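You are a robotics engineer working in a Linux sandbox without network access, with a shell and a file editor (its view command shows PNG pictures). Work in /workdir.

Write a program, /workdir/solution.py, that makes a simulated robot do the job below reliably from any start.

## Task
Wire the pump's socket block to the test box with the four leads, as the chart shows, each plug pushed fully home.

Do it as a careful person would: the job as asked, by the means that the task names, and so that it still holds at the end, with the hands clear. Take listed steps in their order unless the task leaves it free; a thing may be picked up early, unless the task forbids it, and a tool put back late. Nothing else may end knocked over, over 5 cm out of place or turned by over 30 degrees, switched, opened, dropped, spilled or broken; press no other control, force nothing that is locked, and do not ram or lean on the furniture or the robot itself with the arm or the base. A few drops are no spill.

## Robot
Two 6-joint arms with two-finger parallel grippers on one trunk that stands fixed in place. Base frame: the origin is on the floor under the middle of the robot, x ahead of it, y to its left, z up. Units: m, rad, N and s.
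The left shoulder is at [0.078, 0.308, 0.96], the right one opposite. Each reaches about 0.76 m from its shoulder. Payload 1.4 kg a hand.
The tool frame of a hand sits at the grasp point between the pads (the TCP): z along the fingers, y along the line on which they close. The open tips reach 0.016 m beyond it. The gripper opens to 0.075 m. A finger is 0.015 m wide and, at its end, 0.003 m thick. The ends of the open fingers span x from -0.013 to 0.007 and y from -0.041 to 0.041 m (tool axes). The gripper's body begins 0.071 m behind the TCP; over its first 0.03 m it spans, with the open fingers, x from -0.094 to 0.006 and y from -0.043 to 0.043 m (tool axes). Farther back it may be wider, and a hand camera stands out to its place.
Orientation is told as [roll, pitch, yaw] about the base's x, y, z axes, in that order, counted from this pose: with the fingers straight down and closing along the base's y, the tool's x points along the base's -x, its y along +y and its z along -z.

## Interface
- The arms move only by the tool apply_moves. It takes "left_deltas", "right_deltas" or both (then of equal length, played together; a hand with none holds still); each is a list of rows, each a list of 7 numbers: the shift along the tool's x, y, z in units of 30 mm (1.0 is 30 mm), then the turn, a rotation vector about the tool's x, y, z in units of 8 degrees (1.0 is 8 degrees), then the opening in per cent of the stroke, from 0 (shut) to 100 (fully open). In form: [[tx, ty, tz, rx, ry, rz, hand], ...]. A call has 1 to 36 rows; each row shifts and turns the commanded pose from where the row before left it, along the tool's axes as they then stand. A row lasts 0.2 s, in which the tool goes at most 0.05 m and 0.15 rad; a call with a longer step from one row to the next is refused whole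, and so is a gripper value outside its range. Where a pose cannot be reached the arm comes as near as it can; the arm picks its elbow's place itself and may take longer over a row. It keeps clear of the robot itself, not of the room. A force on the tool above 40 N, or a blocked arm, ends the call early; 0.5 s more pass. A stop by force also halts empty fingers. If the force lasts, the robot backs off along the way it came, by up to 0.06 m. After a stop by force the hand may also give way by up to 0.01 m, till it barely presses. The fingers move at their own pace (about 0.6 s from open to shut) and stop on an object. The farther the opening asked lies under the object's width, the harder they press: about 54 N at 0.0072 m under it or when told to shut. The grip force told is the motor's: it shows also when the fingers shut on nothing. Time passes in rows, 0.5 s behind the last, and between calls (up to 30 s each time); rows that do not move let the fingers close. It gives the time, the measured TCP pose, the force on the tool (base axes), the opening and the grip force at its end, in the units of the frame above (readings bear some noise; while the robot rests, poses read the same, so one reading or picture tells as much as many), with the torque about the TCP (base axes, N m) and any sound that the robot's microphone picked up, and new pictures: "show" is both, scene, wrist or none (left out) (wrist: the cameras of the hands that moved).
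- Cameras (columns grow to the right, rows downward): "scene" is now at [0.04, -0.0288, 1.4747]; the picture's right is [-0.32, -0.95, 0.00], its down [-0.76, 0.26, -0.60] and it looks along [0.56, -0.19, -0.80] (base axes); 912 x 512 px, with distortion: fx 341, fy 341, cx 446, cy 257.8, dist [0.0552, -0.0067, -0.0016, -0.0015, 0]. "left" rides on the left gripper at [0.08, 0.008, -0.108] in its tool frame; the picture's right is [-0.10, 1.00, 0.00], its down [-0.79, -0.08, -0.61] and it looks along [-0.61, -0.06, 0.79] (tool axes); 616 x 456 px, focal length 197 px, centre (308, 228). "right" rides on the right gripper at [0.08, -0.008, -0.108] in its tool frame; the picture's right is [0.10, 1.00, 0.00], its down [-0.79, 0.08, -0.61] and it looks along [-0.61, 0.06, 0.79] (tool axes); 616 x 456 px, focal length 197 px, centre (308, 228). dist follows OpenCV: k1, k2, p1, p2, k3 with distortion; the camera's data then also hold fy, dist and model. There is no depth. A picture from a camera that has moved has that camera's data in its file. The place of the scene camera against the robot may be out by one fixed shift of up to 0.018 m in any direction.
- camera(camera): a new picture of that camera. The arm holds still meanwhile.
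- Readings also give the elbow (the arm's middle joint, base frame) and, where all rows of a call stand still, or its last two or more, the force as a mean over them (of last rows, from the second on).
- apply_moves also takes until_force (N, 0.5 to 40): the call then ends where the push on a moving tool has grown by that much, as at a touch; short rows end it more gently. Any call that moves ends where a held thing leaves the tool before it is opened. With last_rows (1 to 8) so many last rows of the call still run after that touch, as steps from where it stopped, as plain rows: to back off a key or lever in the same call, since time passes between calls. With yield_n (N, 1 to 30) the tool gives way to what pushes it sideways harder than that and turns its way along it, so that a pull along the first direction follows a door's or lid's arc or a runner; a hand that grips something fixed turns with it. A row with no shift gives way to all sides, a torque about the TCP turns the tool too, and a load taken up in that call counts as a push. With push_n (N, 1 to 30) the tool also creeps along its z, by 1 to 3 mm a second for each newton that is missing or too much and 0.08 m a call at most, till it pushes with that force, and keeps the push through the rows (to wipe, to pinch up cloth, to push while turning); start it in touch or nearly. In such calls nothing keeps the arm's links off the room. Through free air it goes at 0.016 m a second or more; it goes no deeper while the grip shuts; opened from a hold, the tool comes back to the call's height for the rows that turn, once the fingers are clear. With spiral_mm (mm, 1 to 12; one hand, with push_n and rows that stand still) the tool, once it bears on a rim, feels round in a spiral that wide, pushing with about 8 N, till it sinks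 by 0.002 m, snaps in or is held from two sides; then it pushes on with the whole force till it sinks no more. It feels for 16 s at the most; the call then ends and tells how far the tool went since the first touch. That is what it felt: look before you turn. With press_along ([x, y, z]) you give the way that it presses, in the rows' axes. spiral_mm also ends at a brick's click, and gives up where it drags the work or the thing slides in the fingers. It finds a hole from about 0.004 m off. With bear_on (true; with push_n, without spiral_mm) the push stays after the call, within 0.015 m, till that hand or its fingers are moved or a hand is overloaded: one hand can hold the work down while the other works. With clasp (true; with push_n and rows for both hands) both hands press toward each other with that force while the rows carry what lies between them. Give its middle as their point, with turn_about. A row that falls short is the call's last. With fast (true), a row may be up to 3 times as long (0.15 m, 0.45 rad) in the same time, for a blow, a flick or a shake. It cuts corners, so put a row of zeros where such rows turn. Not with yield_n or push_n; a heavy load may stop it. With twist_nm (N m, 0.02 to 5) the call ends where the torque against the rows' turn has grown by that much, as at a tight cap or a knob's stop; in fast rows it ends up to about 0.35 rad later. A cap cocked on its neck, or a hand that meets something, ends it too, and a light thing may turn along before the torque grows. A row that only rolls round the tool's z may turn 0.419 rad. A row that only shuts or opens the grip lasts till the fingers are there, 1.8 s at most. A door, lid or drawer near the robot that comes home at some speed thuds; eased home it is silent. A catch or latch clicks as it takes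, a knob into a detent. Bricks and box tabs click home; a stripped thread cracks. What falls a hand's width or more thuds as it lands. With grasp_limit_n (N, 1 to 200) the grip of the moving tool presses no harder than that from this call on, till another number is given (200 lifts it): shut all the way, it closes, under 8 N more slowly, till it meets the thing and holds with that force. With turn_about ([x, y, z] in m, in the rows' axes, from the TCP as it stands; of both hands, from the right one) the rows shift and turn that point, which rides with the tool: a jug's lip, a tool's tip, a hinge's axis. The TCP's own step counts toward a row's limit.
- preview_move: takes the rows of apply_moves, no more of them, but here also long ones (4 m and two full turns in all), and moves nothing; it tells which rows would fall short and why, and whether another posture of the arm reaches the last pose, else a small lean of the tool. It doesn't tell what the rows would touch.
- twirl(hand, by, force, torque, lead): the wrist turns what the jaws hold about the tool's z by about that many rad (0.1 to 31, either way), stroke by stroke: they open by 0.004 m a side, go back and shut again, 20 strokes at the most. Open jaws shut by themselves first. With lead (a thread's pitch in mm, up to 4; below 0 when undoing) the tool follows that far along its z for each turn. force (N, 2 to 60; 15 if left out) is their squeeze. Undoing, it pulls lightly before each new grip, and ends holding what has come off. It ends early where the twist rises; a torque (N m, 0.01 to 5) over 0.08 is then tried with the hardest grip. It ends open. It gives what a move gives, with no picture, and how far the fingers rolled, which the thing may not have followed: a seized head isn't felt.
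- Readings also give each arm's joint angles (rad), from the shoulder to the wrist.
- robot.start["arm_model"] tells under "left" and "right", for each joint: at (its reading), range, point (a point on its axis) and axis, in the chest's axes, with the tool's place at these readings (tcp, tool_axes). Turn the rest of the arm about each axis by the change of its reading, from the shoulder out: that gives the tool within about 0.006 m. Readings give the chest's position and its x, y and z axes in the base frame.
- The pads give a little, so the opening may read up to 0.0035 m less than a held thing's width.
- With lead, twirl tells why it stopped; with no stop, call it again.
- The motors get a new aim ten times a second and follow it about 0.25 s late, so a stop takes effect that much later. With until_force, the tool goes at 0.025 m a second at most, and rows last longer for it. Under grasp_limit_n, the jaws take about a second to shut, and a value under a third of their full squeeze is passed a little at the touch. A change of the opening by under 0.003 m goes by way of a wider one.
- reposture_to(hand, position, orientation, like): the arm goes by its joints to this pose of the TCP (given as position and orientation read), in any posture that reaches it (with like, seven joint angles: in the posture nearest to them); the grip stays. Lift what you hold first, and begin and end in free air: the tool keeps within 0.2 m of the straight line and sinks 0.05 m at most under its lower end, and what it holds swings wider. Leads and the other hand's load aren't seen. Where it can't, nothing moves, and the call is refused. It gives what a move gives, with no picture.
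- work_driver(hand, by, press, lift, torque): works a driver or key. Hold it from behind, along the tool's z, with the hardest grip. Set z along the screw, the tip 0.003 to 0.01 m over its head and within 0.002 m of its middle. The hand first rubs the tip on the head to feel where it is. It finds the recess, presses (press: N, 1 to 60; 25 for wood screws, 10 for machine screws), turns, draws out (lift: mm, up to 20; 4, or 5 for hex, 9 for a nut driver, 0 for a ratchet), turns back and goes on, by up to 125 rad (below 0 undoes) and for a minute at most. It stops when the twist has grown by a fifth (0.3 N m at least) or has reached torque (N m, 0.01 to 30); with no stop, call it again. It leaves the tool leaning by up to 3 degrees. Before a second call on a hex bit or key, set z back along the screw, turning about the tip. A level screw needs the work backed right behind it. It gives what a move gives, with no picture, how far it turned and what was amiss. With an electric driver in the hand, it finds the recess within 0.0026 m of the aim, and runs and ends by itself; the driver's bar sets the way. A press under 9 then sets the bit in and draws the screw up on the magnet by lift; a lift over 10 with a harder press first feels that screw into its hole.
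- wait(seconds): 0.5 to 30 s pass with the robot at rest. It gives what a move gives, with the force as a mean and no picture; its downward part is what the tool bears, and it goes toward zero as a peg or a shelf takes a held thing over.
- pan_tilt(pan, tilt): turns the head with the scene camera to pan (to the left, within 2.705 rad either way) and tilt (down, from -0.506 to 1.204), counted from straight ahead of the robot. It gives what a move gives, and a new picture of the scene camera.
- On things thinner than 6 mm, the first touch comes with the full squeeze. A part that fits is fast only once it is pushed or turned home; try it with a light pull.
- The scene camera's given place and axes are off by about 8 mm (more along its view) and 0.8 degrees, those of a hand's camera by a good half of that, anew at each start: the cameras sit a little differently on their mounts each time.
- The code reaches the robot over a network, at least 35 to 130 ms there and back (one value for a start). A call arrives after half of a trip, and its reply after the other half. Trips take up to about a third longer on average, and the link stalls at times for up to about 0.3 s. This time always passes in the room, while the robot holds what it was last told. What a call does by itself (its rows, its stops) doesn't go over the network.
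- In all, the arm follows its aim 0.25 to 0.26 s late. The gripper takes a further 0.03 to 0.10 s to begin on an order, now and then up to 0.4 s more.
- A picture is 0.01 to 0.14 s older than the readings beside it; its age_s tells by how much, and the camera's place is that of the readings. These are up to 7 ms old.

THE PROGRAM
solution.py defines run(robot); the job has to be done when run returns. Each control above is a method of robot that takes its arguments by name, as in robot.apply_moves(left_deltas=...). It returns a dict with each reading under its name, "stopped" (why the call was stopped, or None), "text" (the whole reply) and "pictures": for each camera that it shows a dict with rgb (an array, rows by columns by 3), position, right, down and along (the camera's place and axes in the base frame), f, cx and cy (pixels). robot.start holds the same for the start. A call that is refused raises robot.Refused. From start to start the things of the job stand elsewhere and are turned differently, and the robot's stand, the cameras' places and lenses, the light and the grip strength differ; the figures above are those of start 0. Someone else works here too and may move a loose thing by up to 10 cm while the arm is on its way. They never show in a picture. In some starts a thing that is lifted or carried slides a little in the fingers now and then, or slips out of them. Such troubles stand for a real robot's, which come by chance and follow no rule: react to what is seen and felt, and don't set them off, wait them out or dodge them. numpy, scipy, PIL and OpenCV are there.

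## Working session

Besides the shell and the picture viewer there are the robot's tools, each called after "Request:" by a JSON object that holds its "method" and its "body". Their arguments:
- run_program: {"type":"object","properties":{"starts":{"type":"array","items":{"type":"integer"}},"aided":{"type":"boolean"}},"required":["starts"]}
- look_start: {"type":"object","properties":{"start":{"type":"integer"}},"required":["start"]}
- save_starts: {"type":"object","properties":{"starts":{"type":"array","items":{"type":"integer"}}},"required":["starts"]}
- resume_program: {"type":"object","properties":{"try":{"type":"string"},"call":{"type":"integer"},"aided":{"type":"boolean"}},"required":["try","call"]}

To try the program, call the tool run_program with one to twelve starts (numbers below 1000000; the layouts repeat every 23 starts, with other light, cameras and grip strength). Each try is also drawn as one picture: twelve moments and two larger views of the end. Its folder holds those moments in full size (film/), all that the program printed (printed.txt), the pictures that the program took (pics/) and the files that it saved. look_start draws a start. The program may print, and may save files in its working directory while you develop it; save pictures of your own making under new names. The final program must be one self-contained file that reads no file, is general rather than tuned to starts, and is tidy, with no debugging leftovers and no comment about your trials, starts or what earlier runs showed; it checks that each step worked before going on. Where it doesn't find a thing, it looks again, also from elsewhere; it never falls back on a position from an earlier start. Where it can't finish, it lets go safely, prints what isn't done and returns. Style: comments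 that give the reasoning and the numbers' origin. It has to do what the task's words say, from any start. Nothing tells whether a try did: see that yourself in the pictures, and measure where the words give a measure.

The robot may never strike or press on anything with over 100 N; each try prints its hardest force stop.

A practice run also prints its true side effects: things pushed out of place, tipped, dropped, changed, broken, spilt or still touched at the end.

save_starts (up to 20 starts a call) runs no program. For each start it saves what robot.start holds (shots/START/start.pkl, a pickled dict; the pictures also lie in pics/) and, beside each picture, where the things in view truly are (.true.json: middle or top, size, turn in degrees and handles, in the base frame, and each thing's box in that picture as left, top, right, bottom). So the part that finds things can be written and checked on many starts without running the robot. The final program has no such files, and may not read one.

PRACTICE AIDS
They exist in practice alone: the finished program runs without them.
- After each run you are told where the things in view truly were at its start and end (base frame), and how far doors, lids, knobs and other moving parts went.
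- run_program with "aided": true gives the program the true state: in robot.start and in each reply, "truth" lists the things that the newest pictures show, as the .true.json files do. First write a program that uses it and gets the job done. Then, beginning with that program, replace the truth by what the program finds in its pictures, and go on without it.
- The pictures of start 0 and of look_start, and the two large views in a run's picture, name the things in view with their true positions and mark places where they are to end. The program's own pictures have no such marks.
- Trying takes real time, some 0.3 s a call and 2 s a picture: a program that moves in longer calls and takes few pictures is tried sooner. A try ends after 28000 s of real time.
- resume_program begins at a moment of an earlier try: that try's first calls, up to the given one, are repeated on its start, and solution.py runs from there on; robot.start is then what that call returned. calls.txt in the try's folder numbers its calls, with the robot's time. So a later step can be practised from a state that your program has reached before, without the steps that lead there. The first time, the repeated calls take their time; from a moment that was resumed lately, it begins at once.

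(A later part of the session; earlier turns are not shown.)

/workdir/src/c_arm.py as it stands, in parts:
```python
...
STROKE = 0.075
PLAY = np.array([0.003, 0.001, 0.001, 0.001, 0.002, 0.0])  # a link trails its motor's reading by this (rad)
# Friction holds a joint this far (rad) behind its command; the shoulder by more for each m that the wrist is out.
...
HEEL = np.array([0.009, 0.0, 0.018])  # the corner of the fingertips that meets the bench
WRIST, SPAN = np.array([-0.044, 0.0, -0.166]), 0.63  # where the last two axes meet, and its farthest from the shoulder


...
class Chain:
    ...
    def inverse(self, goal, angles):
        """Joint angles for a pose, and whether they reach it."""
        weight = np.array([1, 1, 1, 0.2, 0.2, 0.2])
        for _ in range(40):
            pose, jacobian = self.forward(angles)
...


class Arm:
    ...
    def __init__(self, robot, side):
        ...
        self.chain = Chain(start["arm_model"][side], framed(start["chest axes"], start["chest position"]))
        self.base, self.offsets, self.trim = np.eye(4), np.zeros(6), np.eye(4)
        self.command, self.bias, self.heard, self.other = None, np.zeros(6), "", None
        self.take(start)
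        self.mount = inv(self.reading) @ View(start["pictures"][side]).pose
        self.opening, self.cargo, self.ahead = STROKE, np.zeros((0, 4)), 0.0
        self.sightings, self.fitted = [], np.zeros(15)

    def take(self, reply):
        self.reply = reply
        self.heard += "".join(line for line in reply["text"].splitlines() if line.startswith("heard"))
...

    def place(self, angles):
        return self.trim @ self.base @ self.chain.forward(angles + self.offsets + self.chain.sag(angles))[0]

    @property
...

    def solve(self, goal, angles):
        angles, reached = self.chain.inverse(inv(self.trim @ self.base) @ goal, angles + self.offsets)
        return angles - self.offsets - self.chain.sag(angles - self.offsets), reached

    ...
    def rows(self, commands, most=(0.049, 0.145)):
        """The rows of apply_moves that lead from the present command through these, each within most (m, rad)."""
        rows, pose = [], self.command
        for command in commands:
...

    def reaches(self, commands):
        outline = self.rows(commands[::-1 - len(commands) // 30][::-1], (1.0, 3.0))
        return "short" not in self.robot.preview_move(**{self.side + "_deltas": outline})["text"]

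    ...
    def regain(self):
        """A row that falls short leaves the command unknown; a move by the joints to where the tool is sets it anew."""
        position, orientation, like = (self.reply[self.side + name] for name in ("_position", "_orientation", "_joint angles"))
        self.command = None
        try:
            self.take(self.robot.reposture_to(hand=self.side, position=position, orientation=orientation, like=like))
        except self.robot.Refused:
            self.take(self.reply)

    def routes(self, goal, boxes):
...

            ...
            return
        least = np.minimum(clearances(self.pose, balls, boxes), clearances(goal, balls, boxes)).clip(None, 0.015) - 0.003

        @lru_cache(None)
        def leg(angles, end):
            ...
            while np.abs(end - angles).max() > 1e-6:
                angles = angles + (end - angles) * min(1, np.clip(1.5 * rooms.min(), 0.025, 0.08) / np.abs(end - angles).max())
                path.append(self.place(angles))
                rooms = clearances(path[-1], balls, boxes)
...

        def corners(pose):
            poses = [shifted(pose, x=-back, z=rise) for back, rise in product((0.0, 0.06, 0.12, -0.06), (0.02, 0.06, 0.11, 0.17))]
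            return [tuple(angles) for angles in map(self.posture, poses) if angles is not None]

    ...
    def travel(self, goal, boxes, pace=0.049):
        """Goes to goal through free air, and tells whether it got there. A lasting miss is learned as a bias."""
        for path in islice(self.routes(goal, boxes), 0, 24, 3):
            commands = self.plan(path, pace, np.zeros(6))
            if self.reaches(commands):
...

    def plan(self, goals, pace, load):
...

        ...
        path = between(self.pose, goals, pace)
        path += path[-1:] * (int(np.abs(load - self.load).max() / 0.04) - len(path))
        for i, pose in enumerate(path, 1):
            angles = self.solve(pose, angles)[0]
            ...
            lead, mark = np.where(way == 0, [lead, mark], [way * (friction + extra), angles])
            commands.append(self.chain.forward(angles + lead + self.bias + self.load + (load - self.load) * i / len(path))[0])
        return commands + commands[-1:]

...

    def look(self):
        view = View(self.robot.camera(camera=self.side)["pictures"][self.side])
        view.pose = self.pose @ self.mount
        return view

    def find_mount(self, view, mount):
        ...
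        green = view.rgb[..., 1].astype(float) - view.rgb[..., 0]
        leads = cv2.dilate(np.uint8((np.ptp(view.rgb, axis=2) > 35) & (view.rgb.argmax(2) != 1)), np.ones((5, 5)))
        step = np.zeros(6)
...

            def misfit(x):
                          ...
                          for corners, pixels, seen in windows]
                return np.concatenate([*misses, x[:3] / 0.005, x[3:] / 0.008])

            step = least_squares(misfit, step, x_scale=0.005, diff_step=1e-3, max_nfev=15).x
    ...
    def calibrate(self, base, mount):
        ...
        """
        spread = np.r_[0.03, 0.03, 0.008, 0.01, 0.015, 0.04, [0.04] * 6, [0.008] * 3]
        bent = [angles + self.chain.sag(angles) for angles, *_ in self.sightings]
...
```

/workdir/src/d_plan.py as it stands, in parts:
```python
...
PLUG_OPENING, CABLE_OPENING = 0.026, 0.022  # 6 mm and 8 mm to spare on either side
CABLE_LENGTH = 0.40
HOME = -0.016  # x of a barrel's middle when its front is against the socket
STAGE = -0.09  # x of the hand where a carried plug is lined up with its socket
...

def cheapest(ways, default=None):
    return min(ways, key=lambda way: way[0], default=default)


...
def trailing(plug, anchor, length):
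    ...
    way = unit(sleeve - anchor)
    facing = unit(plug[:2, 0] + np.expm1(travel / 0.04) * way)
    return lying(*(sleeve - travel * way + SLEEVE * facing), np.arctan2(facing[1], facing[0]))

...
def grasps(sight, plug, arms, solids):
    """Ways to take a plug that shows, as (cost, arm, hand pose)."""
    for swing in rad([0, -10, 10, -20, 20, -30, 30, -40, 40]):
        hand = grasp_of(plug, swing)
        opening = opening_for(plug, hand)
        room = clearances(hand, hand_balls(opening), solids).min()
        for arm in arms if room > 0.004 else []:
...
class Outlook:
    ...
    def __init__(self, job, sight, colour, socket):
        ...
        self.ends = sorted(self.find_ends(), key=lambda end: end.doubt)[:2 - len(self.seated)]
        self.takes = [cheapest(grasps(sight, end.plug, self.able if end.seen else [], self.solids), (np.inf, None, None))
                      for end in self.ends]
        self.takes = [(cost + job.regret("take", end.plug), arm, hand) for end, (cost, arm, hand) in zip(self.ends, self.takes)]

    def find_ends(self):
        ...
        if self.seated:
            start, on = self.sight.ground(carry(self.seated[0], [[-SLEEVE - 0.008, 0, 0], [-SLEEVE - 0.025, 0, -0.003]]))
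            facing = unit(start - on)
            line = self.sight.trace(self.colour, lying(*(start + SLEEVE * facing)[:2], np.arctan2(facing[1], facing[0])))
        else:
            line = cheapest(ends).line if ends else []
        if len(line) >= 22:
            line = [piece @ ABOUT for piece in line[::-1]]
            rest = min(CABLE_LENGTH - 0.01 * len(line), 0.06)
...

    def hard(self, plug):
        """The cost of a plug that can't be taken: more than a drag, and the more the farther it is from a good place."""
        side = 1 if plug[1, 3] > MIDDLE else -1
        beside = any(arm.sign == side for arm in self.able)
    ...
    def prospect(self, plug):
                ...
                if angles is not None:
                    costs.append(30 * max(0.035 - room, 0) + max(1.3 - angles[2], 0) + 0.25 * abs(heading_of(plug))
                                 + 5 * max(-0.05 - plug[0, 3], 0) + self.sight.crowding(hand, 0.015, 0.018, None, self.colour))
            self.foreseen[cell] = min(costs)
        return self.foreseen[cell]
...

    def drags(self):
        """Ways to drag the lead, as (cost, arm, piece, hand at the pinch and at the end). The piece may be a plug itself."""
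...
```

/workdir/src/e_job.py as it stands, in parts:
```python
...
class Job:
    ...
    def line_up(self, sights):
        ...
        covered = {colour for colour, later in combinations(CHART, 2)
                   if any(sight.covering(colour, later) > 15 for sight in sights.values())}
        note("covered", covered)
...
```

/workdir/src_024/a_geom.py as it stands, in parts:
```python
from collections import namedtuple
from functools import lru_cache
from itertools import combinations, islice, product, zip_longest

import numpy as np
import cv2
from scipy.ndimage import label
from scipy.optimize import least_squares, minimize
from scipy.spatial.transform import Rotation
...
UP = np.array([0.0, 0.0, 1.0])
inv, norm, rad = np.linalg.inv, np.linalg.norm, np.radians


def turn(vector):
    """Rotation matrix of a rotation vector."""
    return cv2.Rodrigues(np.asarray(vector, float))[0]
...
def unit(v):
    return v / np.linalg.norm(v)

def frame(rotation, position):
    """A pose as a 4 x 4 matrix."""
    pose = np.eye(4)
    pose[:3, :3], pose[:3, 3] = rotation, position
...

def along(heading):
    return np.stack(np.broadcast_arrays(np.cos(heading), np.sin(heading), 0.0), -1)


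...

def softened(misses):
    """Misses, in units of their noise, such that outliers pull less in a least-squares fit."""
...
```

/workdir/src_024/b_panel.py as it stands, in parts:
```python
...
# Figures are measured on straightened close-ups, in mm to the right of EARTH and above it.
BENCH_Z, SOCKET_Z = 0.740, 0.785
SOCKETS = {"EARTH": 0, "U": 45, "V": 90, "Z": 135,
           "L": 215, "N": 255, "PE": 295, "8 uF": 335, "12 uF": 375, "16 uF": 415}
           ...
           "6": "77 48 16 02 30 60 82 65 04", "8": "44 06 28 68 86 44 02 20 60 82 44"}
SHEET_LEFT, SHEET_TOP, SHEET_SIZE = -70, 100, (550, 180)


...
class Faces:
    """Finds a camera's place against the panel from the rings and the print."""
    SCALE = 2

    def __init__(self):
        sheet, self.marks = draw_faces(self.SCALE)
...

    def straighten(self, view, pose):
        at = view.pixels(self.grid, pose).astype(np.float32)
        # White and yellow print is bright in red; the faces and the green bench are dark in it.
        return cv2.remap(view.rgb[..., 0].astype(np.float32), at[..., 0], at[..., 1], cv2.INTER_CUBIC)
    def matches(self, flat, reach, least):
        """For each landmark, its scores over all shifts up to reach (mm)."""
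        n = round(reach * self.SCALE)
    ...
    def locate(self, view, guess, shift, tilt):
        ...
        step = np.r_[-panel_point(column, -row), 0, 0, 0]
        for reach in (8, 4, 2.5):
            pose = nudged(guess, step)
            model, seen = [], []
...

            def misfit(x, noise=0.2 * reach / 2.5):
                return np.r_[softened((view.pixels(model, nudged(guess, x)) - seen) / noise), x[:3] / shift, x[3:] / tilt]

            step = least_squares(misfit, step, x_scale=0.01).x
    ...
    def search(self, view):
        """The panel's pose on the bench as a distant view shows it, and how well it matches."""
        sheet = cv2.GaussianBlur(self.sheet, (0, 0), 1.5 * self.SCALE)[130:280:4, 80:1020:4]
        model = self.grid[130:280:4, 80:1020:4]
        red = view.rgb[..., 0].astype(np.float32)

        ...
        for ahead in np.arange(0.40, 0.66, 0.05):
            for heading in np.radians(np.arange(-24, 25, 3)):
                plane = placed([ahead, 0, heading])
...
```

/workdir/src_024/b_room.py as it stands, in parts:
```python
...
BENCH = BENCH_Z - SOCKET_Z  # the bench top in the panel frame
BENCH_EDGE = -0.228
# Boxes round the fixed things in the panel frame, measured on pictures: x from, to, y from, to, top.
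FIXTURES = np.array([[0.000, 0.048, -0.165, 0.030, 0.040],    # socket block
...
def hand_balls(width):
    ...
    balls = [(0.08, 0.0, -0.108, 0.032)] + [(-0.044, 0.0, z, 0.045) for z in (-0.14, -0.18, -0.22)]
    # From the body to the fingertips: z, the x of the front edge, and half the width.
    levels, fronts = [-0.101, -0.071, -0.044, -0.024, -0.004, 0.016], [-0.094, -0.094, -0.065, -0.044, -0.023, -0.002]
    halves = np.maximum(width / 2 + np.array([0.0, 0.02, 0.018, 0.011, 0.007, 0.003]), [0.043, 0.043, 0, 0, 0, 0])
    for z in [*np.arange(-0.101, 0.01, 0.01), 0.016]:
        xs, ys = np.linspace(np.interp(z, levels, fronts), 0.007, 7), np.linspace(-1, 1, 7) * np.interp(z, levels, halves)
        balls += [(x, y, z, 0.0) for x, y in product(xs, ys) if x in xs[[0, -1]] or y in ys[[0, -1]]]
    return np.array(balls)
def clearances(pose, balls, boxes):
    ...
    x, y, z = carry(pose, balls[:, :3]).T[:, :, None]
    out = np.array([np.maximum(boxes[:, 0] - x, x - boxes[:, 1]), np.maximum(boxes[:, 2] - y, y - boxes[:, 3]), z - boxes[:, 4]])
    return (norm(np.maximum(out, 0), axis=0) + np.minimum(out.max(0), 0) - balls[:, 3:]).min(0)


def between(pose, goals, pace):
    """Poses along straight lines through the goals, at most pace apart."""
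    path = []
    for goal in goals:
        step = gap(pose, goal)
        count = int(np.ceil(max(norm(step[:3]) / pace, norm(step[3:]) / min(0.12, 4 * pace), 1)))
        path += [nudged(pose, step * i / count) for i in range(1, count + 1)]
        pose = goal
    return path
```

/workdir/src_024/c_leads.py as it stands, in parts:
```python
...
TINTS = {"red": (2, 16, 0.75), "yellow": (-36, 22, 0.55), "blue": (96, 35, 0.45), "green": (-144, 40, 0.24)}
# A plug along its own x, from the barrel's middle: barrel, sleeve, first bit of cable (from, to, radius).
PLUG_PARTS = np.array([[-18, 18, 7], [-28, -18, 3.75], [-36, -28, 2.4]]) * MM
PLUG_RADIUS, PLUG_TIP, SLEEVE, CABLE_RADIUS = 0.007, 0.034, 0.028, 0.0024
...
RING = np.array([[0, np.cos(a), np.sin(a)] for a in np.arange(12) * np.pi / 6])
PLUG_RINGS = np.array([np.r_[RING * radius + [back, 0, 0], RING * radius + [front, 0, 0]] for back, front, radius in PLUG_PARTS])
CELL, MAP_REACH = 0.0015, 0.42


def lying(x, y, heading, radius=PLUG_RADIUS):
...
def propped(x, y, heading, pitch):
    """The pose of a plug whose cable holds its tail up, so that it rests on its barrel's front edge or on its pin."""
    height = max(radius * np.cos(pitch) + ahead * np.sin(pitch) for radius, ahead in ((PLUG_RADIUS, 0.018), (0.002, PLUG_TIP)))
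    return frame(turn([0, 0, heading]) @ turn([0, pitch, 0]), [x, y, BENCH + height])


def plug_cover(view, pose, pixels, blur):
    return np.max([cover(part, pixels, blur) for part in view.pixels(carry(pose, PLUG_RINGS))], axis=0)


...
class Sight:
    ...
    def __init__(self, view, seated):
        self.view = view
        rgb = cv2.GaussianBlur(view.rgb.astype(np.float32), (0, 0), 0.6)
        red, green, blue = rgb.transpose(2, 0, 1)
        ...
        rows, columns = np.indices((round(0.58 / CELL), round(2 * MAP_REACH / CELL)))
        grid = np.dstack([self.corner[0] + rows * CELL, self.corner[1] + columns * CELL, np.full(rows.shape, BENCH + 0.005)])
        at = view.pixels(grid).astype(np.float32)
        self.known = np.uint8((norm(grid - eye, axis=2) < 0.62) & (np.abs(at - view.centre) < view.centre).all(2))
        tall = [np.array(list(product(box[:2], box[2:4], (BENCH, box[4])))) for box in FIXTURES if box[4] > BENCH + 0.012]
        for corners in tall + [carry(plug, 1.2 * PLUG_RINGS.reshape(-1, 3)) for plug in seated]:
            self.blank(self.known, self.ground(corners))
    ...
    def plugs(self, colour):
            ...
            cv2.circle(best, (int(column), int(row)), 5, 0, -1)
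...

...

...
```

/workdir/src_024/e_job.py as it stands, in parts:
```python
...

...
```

```bash
cd /workdir; rm -rf src_pre src_eq; cp -r src src_pre; cp -r src_024 src_eq; cat > tidy1.py <<'E'
import sys
D=sys.argv[1]; strict=D=='src'
def sub(f,a,b):
    f=D+'/'+f; s=open(f).read()
    if s.count(a)!=1:
        assert not strict,(f,a,s.count(a)); print('skip',a[:60]); return
    open(f,'w').write(s.replace(a,b))
F='a_geom.py'
sub(F,'''from collections import namedtuple
''','''"""Wires the pump's socket block to the test box with the four leads.

1. The head's camera finds the socket panel by its rings and its print.
2. Each hand's camera looks at the panel from several postures. That gives the errors of the arm's
   readings, which run to several degrees, while a pin has to meet its hole within 2.5 mm.
3. Plug by plug, a hand's camera finds the lead by its colour. A plug that lies too far off or too near
   a box is first dragged out by its cable. The hand takes it, finds the hole by feel, and pushes till
   the plug is heard to snap in.
4. Both hands' cameras look over the result, and whatever is amiss is done again.

Units are m, rad and N unless marked. Poses are 4 x 4 matrices in the panel's frame unless marked.
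"""
from collections import namedtuple
''')
sub(F,'''import numpy as np
import cv2
''','''import cv2
import numpy as np
''')
sub(F,'''inv, norm, rad = np.linalg.inv, np.linalg.norm, np.radians


''','''inv, norm, rad = np.linalg.inv, np.linalg.norm, np.radians


# ---------------------------------------------------------------- geometry
''')
sub(F,"    return v / np.linalg.norm(v)","    return v / norm(v)")
sub(F,'''    """A pose as a 4 x 4 matrix."""
''','')
sub(F,'''def along(heading):
''','''def along(heading):
    """The level unit vector with a heading, which counts from x toward y."""
''')
sub(F,'''def softened(misses):''','''def between(pose, goals, pace):
    """Poses along straight lines through the goals, at most pace apart."""
    path = []
    for goal in goals:
        step = gap(pose, goal)
        count = int(np.ceil(max(norm(step[:3]) / pace, norm(step[3:]) / min(0.12, 4 * pace), 1)))
        path += [nudged(pose, step * i / count) for i in range(1, count + 1)]
        pose = goal
    return path


def softened(misses):''')
F='b_room.py'
s=open(D+'/'+F).read(); open(D+'/'+F,'w').write(s[:s.index('\n\ndef between')])
sub(F,'''BENCH_EDGE = -0.228
''','''BENCH_EDGE = -0.228  # x of its front edge
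''')
sub(F,'''    # From the body to the fingertips: z, the x of the front edge, and half the width.
''','''    # From the body, as the robot's data give it, to the fingertips: z, the x of the front edge, and half the width.
''')
sub(F,'''        xs, ys = np.linspace(np.interp(z, levels, fronts), 0.007, 7), np.linspace(-1, 1, 7) * np.interp(z, levels, halves)
''','''        xs = np.linspace(np.interp(z, levels, fronts), 0.007, 7)
        ys = np.linspace(-1, 1, 7) * np.interp(z, levels, halves)
''')
sub(F,'''    out = np.array([np.maximum(boxes[:, 0] - x, x - boxes[:, 1]), np.maximum(boxes[:, 2] - y, y - boxes[:, 3]), z - boxes[:, 4]])
''','''    near, far, right, left, top = boxes.T
    out = np.array([np.maximum(near - x, x - far), np.maximum(right - y, y - left), z - top])
''')
F='b_panel.py'
sub(F,'''BENCH_Z, SOCKET_Z = 0.740, 0.785
''','''BENCH_Z, SOCKET_Z = 0.740, 0.785  # m above the floor
''')
sub(F,'''SHEET_LEFT, SHEET_TOP, SHEET_SIZE = -70, 100, (550, 180)
''','''SHEET_LEFT, SHEET_TOP, SHEET_SIZE = -70, 100, (550, 180)  # the faces, with a margin to search in
''')
sub(F,'''    SCALE = 2

''','''    SCALE = 2  # pixels a mm

''')
sub(F,'''    def straighten(self, view, pose):
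''','''    def straighten(self, view, pose):
        """The faces as seen from straight ahead, if the picture was taken from that pose."""
''')
sub(F,'''        """For each landmark, its scores over all shifts up to reach (mm)."""''','''        """For each landmark that shows, its correlations over all shifts up to reach (mm)."""''')
sub(F,'''        for reach in (8, 4, 2.5):
''','''        for reach in (8, 4, 2.5):  # each round straightens better, so it searches less far and asks for more
''')
sub(F,'''            def misfit(x, noise=0.2 * reach / 2.5):
                return np.r_[softened((view.pixels(model, nudged(guess, x)) - seen) / noise), x[:3] / shift, x[3:] / tilt]
''','''            def misfit(x, noise=0.2 * reach / 2.5):  # at best a landmark is good to 0.2 pixels
                misses = view.pixels(model, nudged(guess, x)) - seen
                return np.r_[softened(misses / noise), x[:3] / shift, x[3:] / tilt]
''')
sub(F,'''        """The panel's pose on the bench as a distant view shows it, and how well it matches."""
        sheet = cv2.GaussianBlur(self.sheet, (0, 0), 1.5 * self.SCALE)[130:280:4, 80:1020:4]
        model = self.grid[130:280:4, 80:1020:4]
''','''        """The panel's pose in the base frame as a distant view shows it, and how well it matches.

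        The picture is laid on upright planes at the distances and headings that are within reach.
        The sockets' height tells how far away the best match really is.
        """
        strip = np.s_[130:280:4, 80:1020:4]  # the rings with the print above and below, at 2 mm a pixel
        sheet, model = cv2.GaussianBlur(self.sheet, (0, 0), 1.5 * self.SCALE)[strip], self.grid[strip]
''')
sub(F,"np.radians(np.arange(-24, 25, 3))","rad(np.arange(-24, 25, 3))")
F='c_arm.py'
sub(F,'''PLAY = np.array(''','''# The joints act as springs with friction. The figures are fitted to the lag between commands, readings and pictures.
PLAY = np.array(''')
sub(F,'''WRIST, SPAN = np.array([-0.044, 0.0, -0.166]), 0.63  # where the last two axes meet, and its farthest from the shoulder
''','''WRIST, SPAN = np.array([-0.044, 0.0, -0.166]), 0.63  # where the last two axes meet; its farthest from the shoulder
''')
sub(F,'''        weight = np.array([1, 1, 1, 0.2, 0.2, 0.2])
''','''        weight = np.array([1, 1, 1, 0.2, 0.2, 0.2])  # a turn counts as at a hand's length
''')
sub(F,'''        self.base, self.offsets, self.trim = np.eye(4), np.zeros(6), np.eye(4)
        self.command, self.bias, self.heard, self.other = None, np.zeros(6), "", None
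        self.take(start)
        self.mount = inv(self.reading) @ View(start["pictures"][side]).pose
        self.opening, self.cargo, self.ahead = STROKE, np.zeros((0, 4)), 0.0
        self.sightings, self.fitted = [], np.zeros(15)

    def take(self, reply):
''','''        self.base, self.offsets = np.eye(4), np.zeros(6)  # the base's pose, and the errors of the joints' readings
        self.sightings, self.fitted = [], np.zeros(15)  # the pictures that they are fitted to, and that fit
        self.trim = np.eye(4)  # what a close look at the panel adds to them
        self.command, self.bias = None, np.zeros(6)  # the commanded pose, and the joints' lasting lag behind it
        self.opening, self.heard, self.other = STROKE, "", None
        self.cargo, self.ahead = np.zeros((0, 4)), 0.0  # balls round a held plug, and how far forward it sits
        self.take(start)
        self.mount = inv(self.reading) @ View(start["pictures"][side]).pose

    def take(self, reply):
        """Takes in the readings of a reply."""
''')
sub(F,'''    def place(self, angles):
''','''    def place(self, angles):
        """The tool's true pose when the joints read these angles."""
''')
sub(F,'''    def solve(self, goal, angles):
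''','''    def solve(self, goal, angles):
        """The readings, near these, at which the tool truly is at goal, and whether it gets there."""
''')
sub(F,'''        """The rows of apply_moves that lead from the present command through these, each within most (m, rad)."""
''','''        """Rows that lead from the present command through these; most is just under a row's limits (m, rad)."""
''')
sub(F,'''    def reaches(self, commands):
''','''    def reaches(self, commands):
        """Asks the robot, as only it knows whether the arm would meet the trunk or the other arm."""
''')
sub(F,'''        """A row that falls short leaves the command unknown; a move by the joints to where the tool is sets it anew."""
        position, orientation, like = (self.reply[self.side + name] for name in ("_position", "_orientation", "_joint angles"))
        self.command = None
        try:
            self.take(self.robot.reposture_to(hand=self.side, position=position, orientation=orientation, like=like))
''','''        """A row that falls short leaves the command unknown; a move by the joints to where the tool is resets it."""
        where, axes, like = (self.reply[f"{self.side}_{name}"] for name in ("position", "orientation", "joint angles"))
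        self.command = None
        try:
            self.take(self.robot.reposture_to(hand=self.side, position=where, orientation=axes, like=like))
''')
sub(F,'''        least = np.minimum(clearances(self.pose, balls, boxes), clearances(goal, balls, boxes)).clip(None, 0.015) - 0.003
''','''        # A way keeps 12 mm from each box, or nearly as much as its ends do.
        least = np.minimum(clearances(self.pose, balls, boxes), clearances(goal, balls, boxes))
        least = np.minimum(least, 0.015) - 0.003
''')
sub(F,'''                angles = angles + (end - angles) * min(1, np.clip(1.5 * rooms.min(), 0.025, 0.08) / np.abs(end - angles).max())
''','''                stride = np.clip(1.5 * rooms.min(), 0.025, 0.08)
                angles = angles + (end - angles) * min(1, stride / np.abs(end - angles).max())
''')
sub(F,'''            poses = [shifted(pose, x=-back, z=rise) for back, rise in product((0.0, 0.06, 0.12, -0.06), (0.02, 0.06, 0.11, 0.17))]
''','''            poses = [shifted(pose, x=x, z=z) for x, z in product((0.0, -0.06, -0.12, 0.06), (0.02, 0.06, 0.11, 0.17))]
''')
sub(F,'''        for path in islice(self.routes(goal, boxes), 0, 24, 3):
''','''        for path in islice(self.routes(goal, boxes), 0, 24, 3):  # ways that follow each other are much alike
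''')
sub(F,'''        path += path[-1:] * (int(np.abs(load - self.load).max() / 0.04) - len(path))
''','''        path += path[-1:] * (int(np.abs(load - self.load).max() / 0.04) - len(path))  # a push builds up gradually
''')
sub(F,'''            commands.append(self.chain.forward(angles + lead + self.bias + self.load + (load - self.load) * i / len(path))[0])
''','''            aim = angles + lead + self.bias + self.load + (load - self.load) * i / len(path)
            commands.append(self.chain.forward(aim)[0])
''')
sub(F,'''    def look(self):
''','''    def look(self):
        """A picture from the hand's camera, with the camera's true pose."""
''')
sub(F,'''        leads = cv2.dilate(''','''        # The fingers are grey and the bench is green; any other colour is a lead's, and is left out.
        leads = cv2.dilate(''')
sub(F,'''                return np.concatenate([*misses, x[:3] / 0.005, x[3:] / 0.008])
''','''                return np.concatenate([*misses, x[:3] / 0.005, x[3:] / 0.008])  # the mount's stated errors
''')
sub(F,'''        spread = np.r_[0.03,''','''        # How far each may be out, after the robot's data: the base's shift and turn, the joints, the camera.
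        spread = np.r_[0.03,''')
F='c_leads.py'
sub(F,'''# A plug along its own x, from the barrel's middle: barrel, sleeve, first bit of cable (from, to, radius).
''','''# A plug as close-ups show it, along its own x from the barrel's middle: barrel, sleeve, cable (from, to, radius).
''')
sub(F,'''PLUG_RINGS = np.array([np.r_[RING * radius + [back, 0, 0], RING * radius + [front, 0, 0]] for back, front, radius in PLUG_PARTS])
CELL, MAP_REACH = 0.0015, 0.42
''','''PLUG_RINGS = np.array([np.r_[RING * radius + [back, 0, 0], RING * radius + [front, 0, 0]]
                       for back, front, radius in PLUG_PARTS])
CELL, MAP_REACH = 0.0015, 0.42  # maps of the bench: three cells to a cable's width, and so far to either side
''')
sub(F,'''    """The pose of a plug whose cable holds its tail up, so that it rests on its barrel's front edge or on its pin."""
    height = max(radius * np.cos(pitch) + ahead * np.sin(pitch) for radius, ahead in ((PLUG_RADIUS, 0.018), (0.002, PLUG_TIP)))
''','''    """The pose of a plug whose cable holds its tail up, so that it rests on its barrel's front edge or on its pin."""
    edges = ((PLUG_RADIUS, 0.018), (0.002, PLUG_TIP))
    height = max(radius * np.cos(pitch) + ahead * np.sin(pitch) for radius, ahead in edges)
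''')
sub(F,'''def plug_cover(view, pose, pixels, blur):
''','''def plug_cover(view, pose, pixels, blur):
    """How far a plug at that pose covers each pixel."""
''')
sub(F,'''        rgb = cv2.GaussianBlur(view.rgb''','''        # The bench fills most of any picture, so its colour tells the light and the camera's cast.
        rgb = cv2.GaussianBlur(view.rgb''')
sub(F,'''        grid = np.dstack([self.corner[0] + rows * CELL, self.corner[1] + columns * CELL, np.full(rows.shape, BENCH + 0.005)])
        at = view.pixels(grid).astype(np.float32)
        self.known = np.uint8((norm(grid - eye, axis=2) < 0.62) & (np.abs(at - view.centre) < view.centre).all(2))
        tall = [np.array(list(product(box[:2], box[2:4], (BENCH, box[4])))) for box in FIXTURES if box[4] > BENCH + 0.012]
''','''        grid = np.dstack([self.corner + CELL * np.dstack([rows, columns]), np.full(rows.shape, BENCH + 0.005)])
        at = view.pixels(grid).astype(np.float32)
        # Left blank: what is hidden, and what is so far off that a barrel is under 5 pixels wide.
        self.known = np.uint8((norm(grid - eye, axis=2) < 0.62) & (np.abs(at - view.centre) < view.centre).all(2))
        tall = [np.array(list(product(box[:2], box[2:4], (BENCH, box[4]))))
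                for box in FIXTURES if box[4] > BENCH + 0.012]
''')
sub(F,'''        found.sort(key=lambda item: -item[0])
        return [(agreement, pose) for i, (agreement, pose) in enumerate(found)
                if not any((np.abs(carry(inv(other), pose[:3, 3])[:2]) < [0.034, 0.009]).all() for _, other in found[:i])]
''','''        found.sort(key=lambda item: -item[0])

        def same(plug, other):
            return (np.abs(carry(inv(other), plug[:3, 3])[:2]) < [PLUG_TIP, 0.009]).all()

        return [fit for i, fit in enumerate(found) if not any(same(fit[1], other) for _, other in found[:i])]
''')
sub(F,'''"""How far to its left a piece of a lead really is, within 25 mm, or None. Of several strands the nearest counts."""''','''"""How far to its left a piece of a lead really is, within 25 mm, or None. The nearest strand counts."""''')
sub(F,'''"""Where on the maps a cable passes, also where it is hidden: it shows within 7 to 15 mm on two opposite sides."""''','''"""Where on the maps a cable passes, also where it is hidden: it shows 7 to 15 mm off on opposite sides."""''')
sub(F,'''            ray = (rows * x + columns * y > 4.5) & (np.hypot(rows, columns) < 10) & (np.abs(columns * x - rows * y) < 0.8)
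''','''            ahead, aside = rows * x + columns * y, columns * x - rows * y
            ray = (ahead > 4.5) & (np.hypot(rows, columns) < 10) & (np.abs(aside) < 0.8)
''')
sub(F,'''        """How much of a lead another one hides where they cross, less the reverse, in mm^2. A crossing makes about 23."""
        return (self.maps[other] - self.maps[colour])[self.passing(colour) & self.passing(other)].sum() * (CELL / MM) ** 2
''','''        """Whether another lead lies on this one. Where they cross it then hides 4.8 x 4.8 mm, or most of that."""
        crossings = self.passing(colour) & self.passing(other)
        return (self.maps[other] - self.maps[colour])[crossings].sum() * (CELL / MM) ** 2 > 15
''')
if strict: sub('e_job.py','sight.covering(colour, later) > 15','sight.covering(colour, later)')
else: sub('e_job.py','if sight.covering(colour, later) > 15','if sight.covering(colour, later)')
sub(F,'''        worst = 0.0
''','''        images, worst = [image for colour, image in self.images.items() if colour != ignored], 0.0
''')
sub(F,'''            leads = np.max([self.view.sample(image, points) for colour, image in self.images.items() if colour != ignored], axis=0)
''','''            leads = np.max([self.view.sample(image, points) for image in images], axis=0)
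''')
F='d_plan.py'
sub(F,'''CABLE_LENGTH = 0.40
''','''CABLE_LENGTH = 0.40  # from sleeve to sleeve
''')
sub(F,'''def cheapest(ways, default=None):
''','''def cheapest(ways, default=None):
    """Of tuples that begin with a cost, the one with the least."""
''')
sub(F,'''    facing = unit(plug[:2, 0] + np.expm1(travel / 0.04) * way)
''','''    facing = unit(plug[:2, 0] + np.expm1(travel / 0.04) * way)  # it swings into line within about its own length
''')
sub(F,'''    """Ways to take a plug that shows, as (cost, arm, hand pose)."""
''','''    """Ways to take a plug that shows, as (cost, arm, hand pose).

    It costs to take it askew, near a box, with a stretched elbow, or with a cable beside it.
    """
''')
sub(F,'''        self.takes = [cheapest(grasps(sight, end.plug, self.able if end.seen else [], self.solids), (np.inf, None, None))
                      for end in self.ends]
        self.takes = [(cost + job.regret("take", end.plug), arm, hand) for end, (cost, arm, hand) in zip(self.ends, self.takes)]
''','''        self.takes = [self.take(end) for end in self.ends]
''')
sub(F,'''            start, on = self.sight.ground(carry(self.seated[0], [[-SLEEVE - 0.008, 0, 0], [-SLEEVE - 0.025, 0, -0.003]]))
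            facing = unit(start - on)
            line = self.sight.trace(self.colour, lying(*(start + SLEEVE * facing)[:2], np.arctan2(facing[1], facing[0])))
''','''            stub = carry(self.seated[0], [[-SLEEVE - 0.008, 0, 0], [-SLEEVE - 0.025, 0, -0.003]])
            start, onward = self.sight.ground(stub)
            facing = unit(start - onward)
            mapped = lying(*(start + SLEEVE * facing)[:2], np.arctan2(facing[1], facing[0]))
            line = self.sight.trace(self.colour, mapped)
''')
sub(F,'''        if len(line) >= 22:
''','''        if len(line) >= 22:  # over half of the cable
''')
sub(F,'''    def hard(self, plug):
        """The cost of a plug that can't be taken: more than a drag, and the more the farther it is from a good place."""
''','''    def take(self, end):
        """The best way to take the plug of an end as it lies, as (cost, arm, hand pose)."""
        ways = grasps(self.sight, end.plug, self.able if end.seen else [], self.solids)
        cost, arm, hand = cheapest(ways, (np.inf, None, None))
        return cost + self.job.regret("take", end.plug), arm, hand

    def hard(self, plug):
        """The cost of a plug that can't be taken: more than a drag, and the more the farther from a good place."""
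''')
sub(F,'''                    costs.append(30 * max(0.035 - room, 0) + max(1.3 - angles[2], 0) + 0.25 * abs(heading_of(plug))
                                 + 5 * max(-0.05 - plug[0, 3], 0) + self.sight.crowding(hand, 0.015, 0.018, None, self.colour))
''','''                    crowd = self.sight.crowding(hand, 0.015, 0.018, None, self.colour)
                    costs.append(30 * max(0.035 - room, 0) + max(1.3 - angles[2], 0) + 0.25 * abs(heading_of(plug))
                                 + 5 * max(-0.05 - plug[0, 3], 0) + crowd)
''')
s=open(D+'/'+F).read(); s=s[:s.index('    def drags(self):')]+'''    def pulls(self, piece, length):
        """How a piece, that far behind its plug, may be dragged: how far, and the step that nudges it there.

        It stays on the bench, within reach, and near enough to a plug that is in to leave the cable slack.
        """
        for facing, far in product(rad(np.arange(-135, 136, 22.5)), (0.04, 0.07, 0.11, 0.15, 0.19, 0.24)):
            # Near its plug the cable is turned along the way, so that the plug trails straight; a plug is turned ahead.
            twist = np.angle(np.exp(1j * (facing * (length > 0) - heading_of(piece)))) * (length < 0.115)
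            step = np.r_[-far * along(facing), 0, 0, np.clip(twist, -0.6, 0.6)]
            spot = piece[:2, 3] + step[:2]
            slack = all(norm(spot - plug[:2, 3]) < CABLE_LENGTH - length - 0.02 for plug in self.seated)
            if slack and spot[0] > BENCH_EDGE + 0.04 and abs(spot[1] - MIDDLE) < 0.53:
                yield far, step

    def drags(self):
        """Ways to drag the lead, as (cost, arm, piece, hand at the pinch and at the end). The piece may be a plug."""
        for end in self.ends:
            shown = end.plug if end.seen else None
            for count, piece in list(enumerate([shown, *end.line]))[:23:2]:
                way = None if piece is None else self.pinch(piece, shown)
                if way is None:
                    continue
                cost, arm, hand = way
                for far, step in self.pulls(piece, 0.01 * count):
                    plugs = self.outcome(end, 0.01 * count, nudged(piece, step))
                    if any(norm(plug[:2, 3] - other.plug[:2, 3]) > 0.02 for plug, other in zip(plugs, self.ends)):
                        effort = 0.7 + cost + 1.5 * far + 1.5 * (count == 0)
                        yield effort + min(self.orders(plugs)), arm, piece, hand, nudged(hand, step)

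    def options(self):
        """What to do, as (cost, method, its arguments). The cost counts from the lead as it lies now."""
        if not self.ends:
            return
        orders = self.orders([end.plug for end in self.ends])
        doubt = sum(end.doubt for end in self.ends) + 3 * (2 - len(self.seated) - len(self.ends))
        note("   orders", np.array(orders), np.array([take[0] for take in self.takes]), [pp(end.plug) for end in self.ends if not end.seen])
        for end, order, (cost, arm, hand) in zip(self.ends, orders, self.takes):
            if arm is not None:
                cost = doubt + max(cost - self.hard(end.plug), 0) + order - min(orders)
                yield cost, self.job.fit_plug, (arm, self.colour, self.socket, end.plug, hand, self.sight)
        if min(orders) > 1.3:  # else no drag can pay
            for cost, arm, piece, hand, goal in sorted(self.drags(), key=lambda way: way[0]):
                path = between(shifted(hand, z=lift_for(piece)), [shifted(goal, z=lift_for(piece)), goal], 0.02)
                clear = all(clearances(pose, hand_balls(CABLE_OPENING), self.solids).min() > 0.004 for pose in path)
                if clear and arm.posture(goal, 0.7) is not None:
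                    note("   drag", "%.1f" % cost, pp(hand), pp(goal))
                    yield doubt + cost - min(orders), self.job.drag, (arm, self.colour, piece, hand, goal)
                    break
'''
open(D+'/'+F,'w').write(s)
E
python3 tidy1.py src; python3 tidy1.py src_eq; sed -n 1,175p src/e_job.py | grep -n "" | sed -n 18,60p
```

```text
18:def raised(hand, height):
19:    """The hand lifted within the plane between its fingers, so that they pass what lies there."""
20:    return shifted(hand, *(height * unit(UP - hand[2, 1] * hand[:3, 1])))
21:
22:
23:def setback(roll):
24:    """Rolled far over, the hand's body comes down in front of the test box; so it holds the plug farther back."""
25:    return 0.004 if abs(roll) > rad(40) else 0.0
26:
27:
28:class Job:
29:    def __init__(self, robot):
30:        self.robot, self.faces = robot, Faces()
31:        self.arms = [Arm(robot, "left"), Arm(robot, "right")]
32:        self.arms[0].other, self.arms[1].other = self.arms[::-1]
33:        self.panel = self.active = None
34:        self.home = {}  # the sockets whose plug is known to be home, with the count of pops heard by then
35:        self.tried = []  # what has been tried, and where
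36:        self.hints = {}  # where a lead's loose plug was left, to look there first
37:
38:    # ---- getting about
39:    def spot(self, arm, x, y, z, heading, tilt, roll):
40:        return frame(hand_axes(arm.sign * rad(heading), rad(tilt), arm.sign * rad(roll)), [x, MIDDLE + arm.sign * y, z])
41:
42:    def solids(self):
43:        """Boxes round the fixed things, the trunk, and the plugs that are in with their drooping cables."""
44:        x, y = inv(self.panel)[:2, 3]
45:        boxes = [*FIXTURES, [-1, x + 0.17, y - 0.36, y + 0.36, 0.2]]
46:        for y in (seat(socket)[1, 3] for socket in self.faces.filled):
47:            boxes += [[-0.046, 0.0, y - 0.008, y + 0.008, 0.008], [-0.09, 0.0, y - 0.012, y + 0.012, -0.005]]
48:        return np.array(boxes)
49:
50:    def obstacles(self):
51:        """What a free move stays clear of: also the leads on the bench."""
52:        return np.array([*self.solids(), [BENCH_EDGE, 0.5, -1, 1, BENCH + 0.015]])
53:
54:    def park(self, arm):
55:        """Takes a hand up beside the trunk, out of the other one's way."""
56:        rest, arm.trim = arm.base @ frame(hand_axes(0, rad(15)), [0.30, arm.sign * 0.5, 1.0]), np.eye(4)
57:        return any(arm.travel(rest, self.obstacles()) for _ in range(2))
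58:
59:    def go(self, arm, goal, opening=STROKE):
60:        """Takes an empty hand to a pose, with the other one out of its way."""
```

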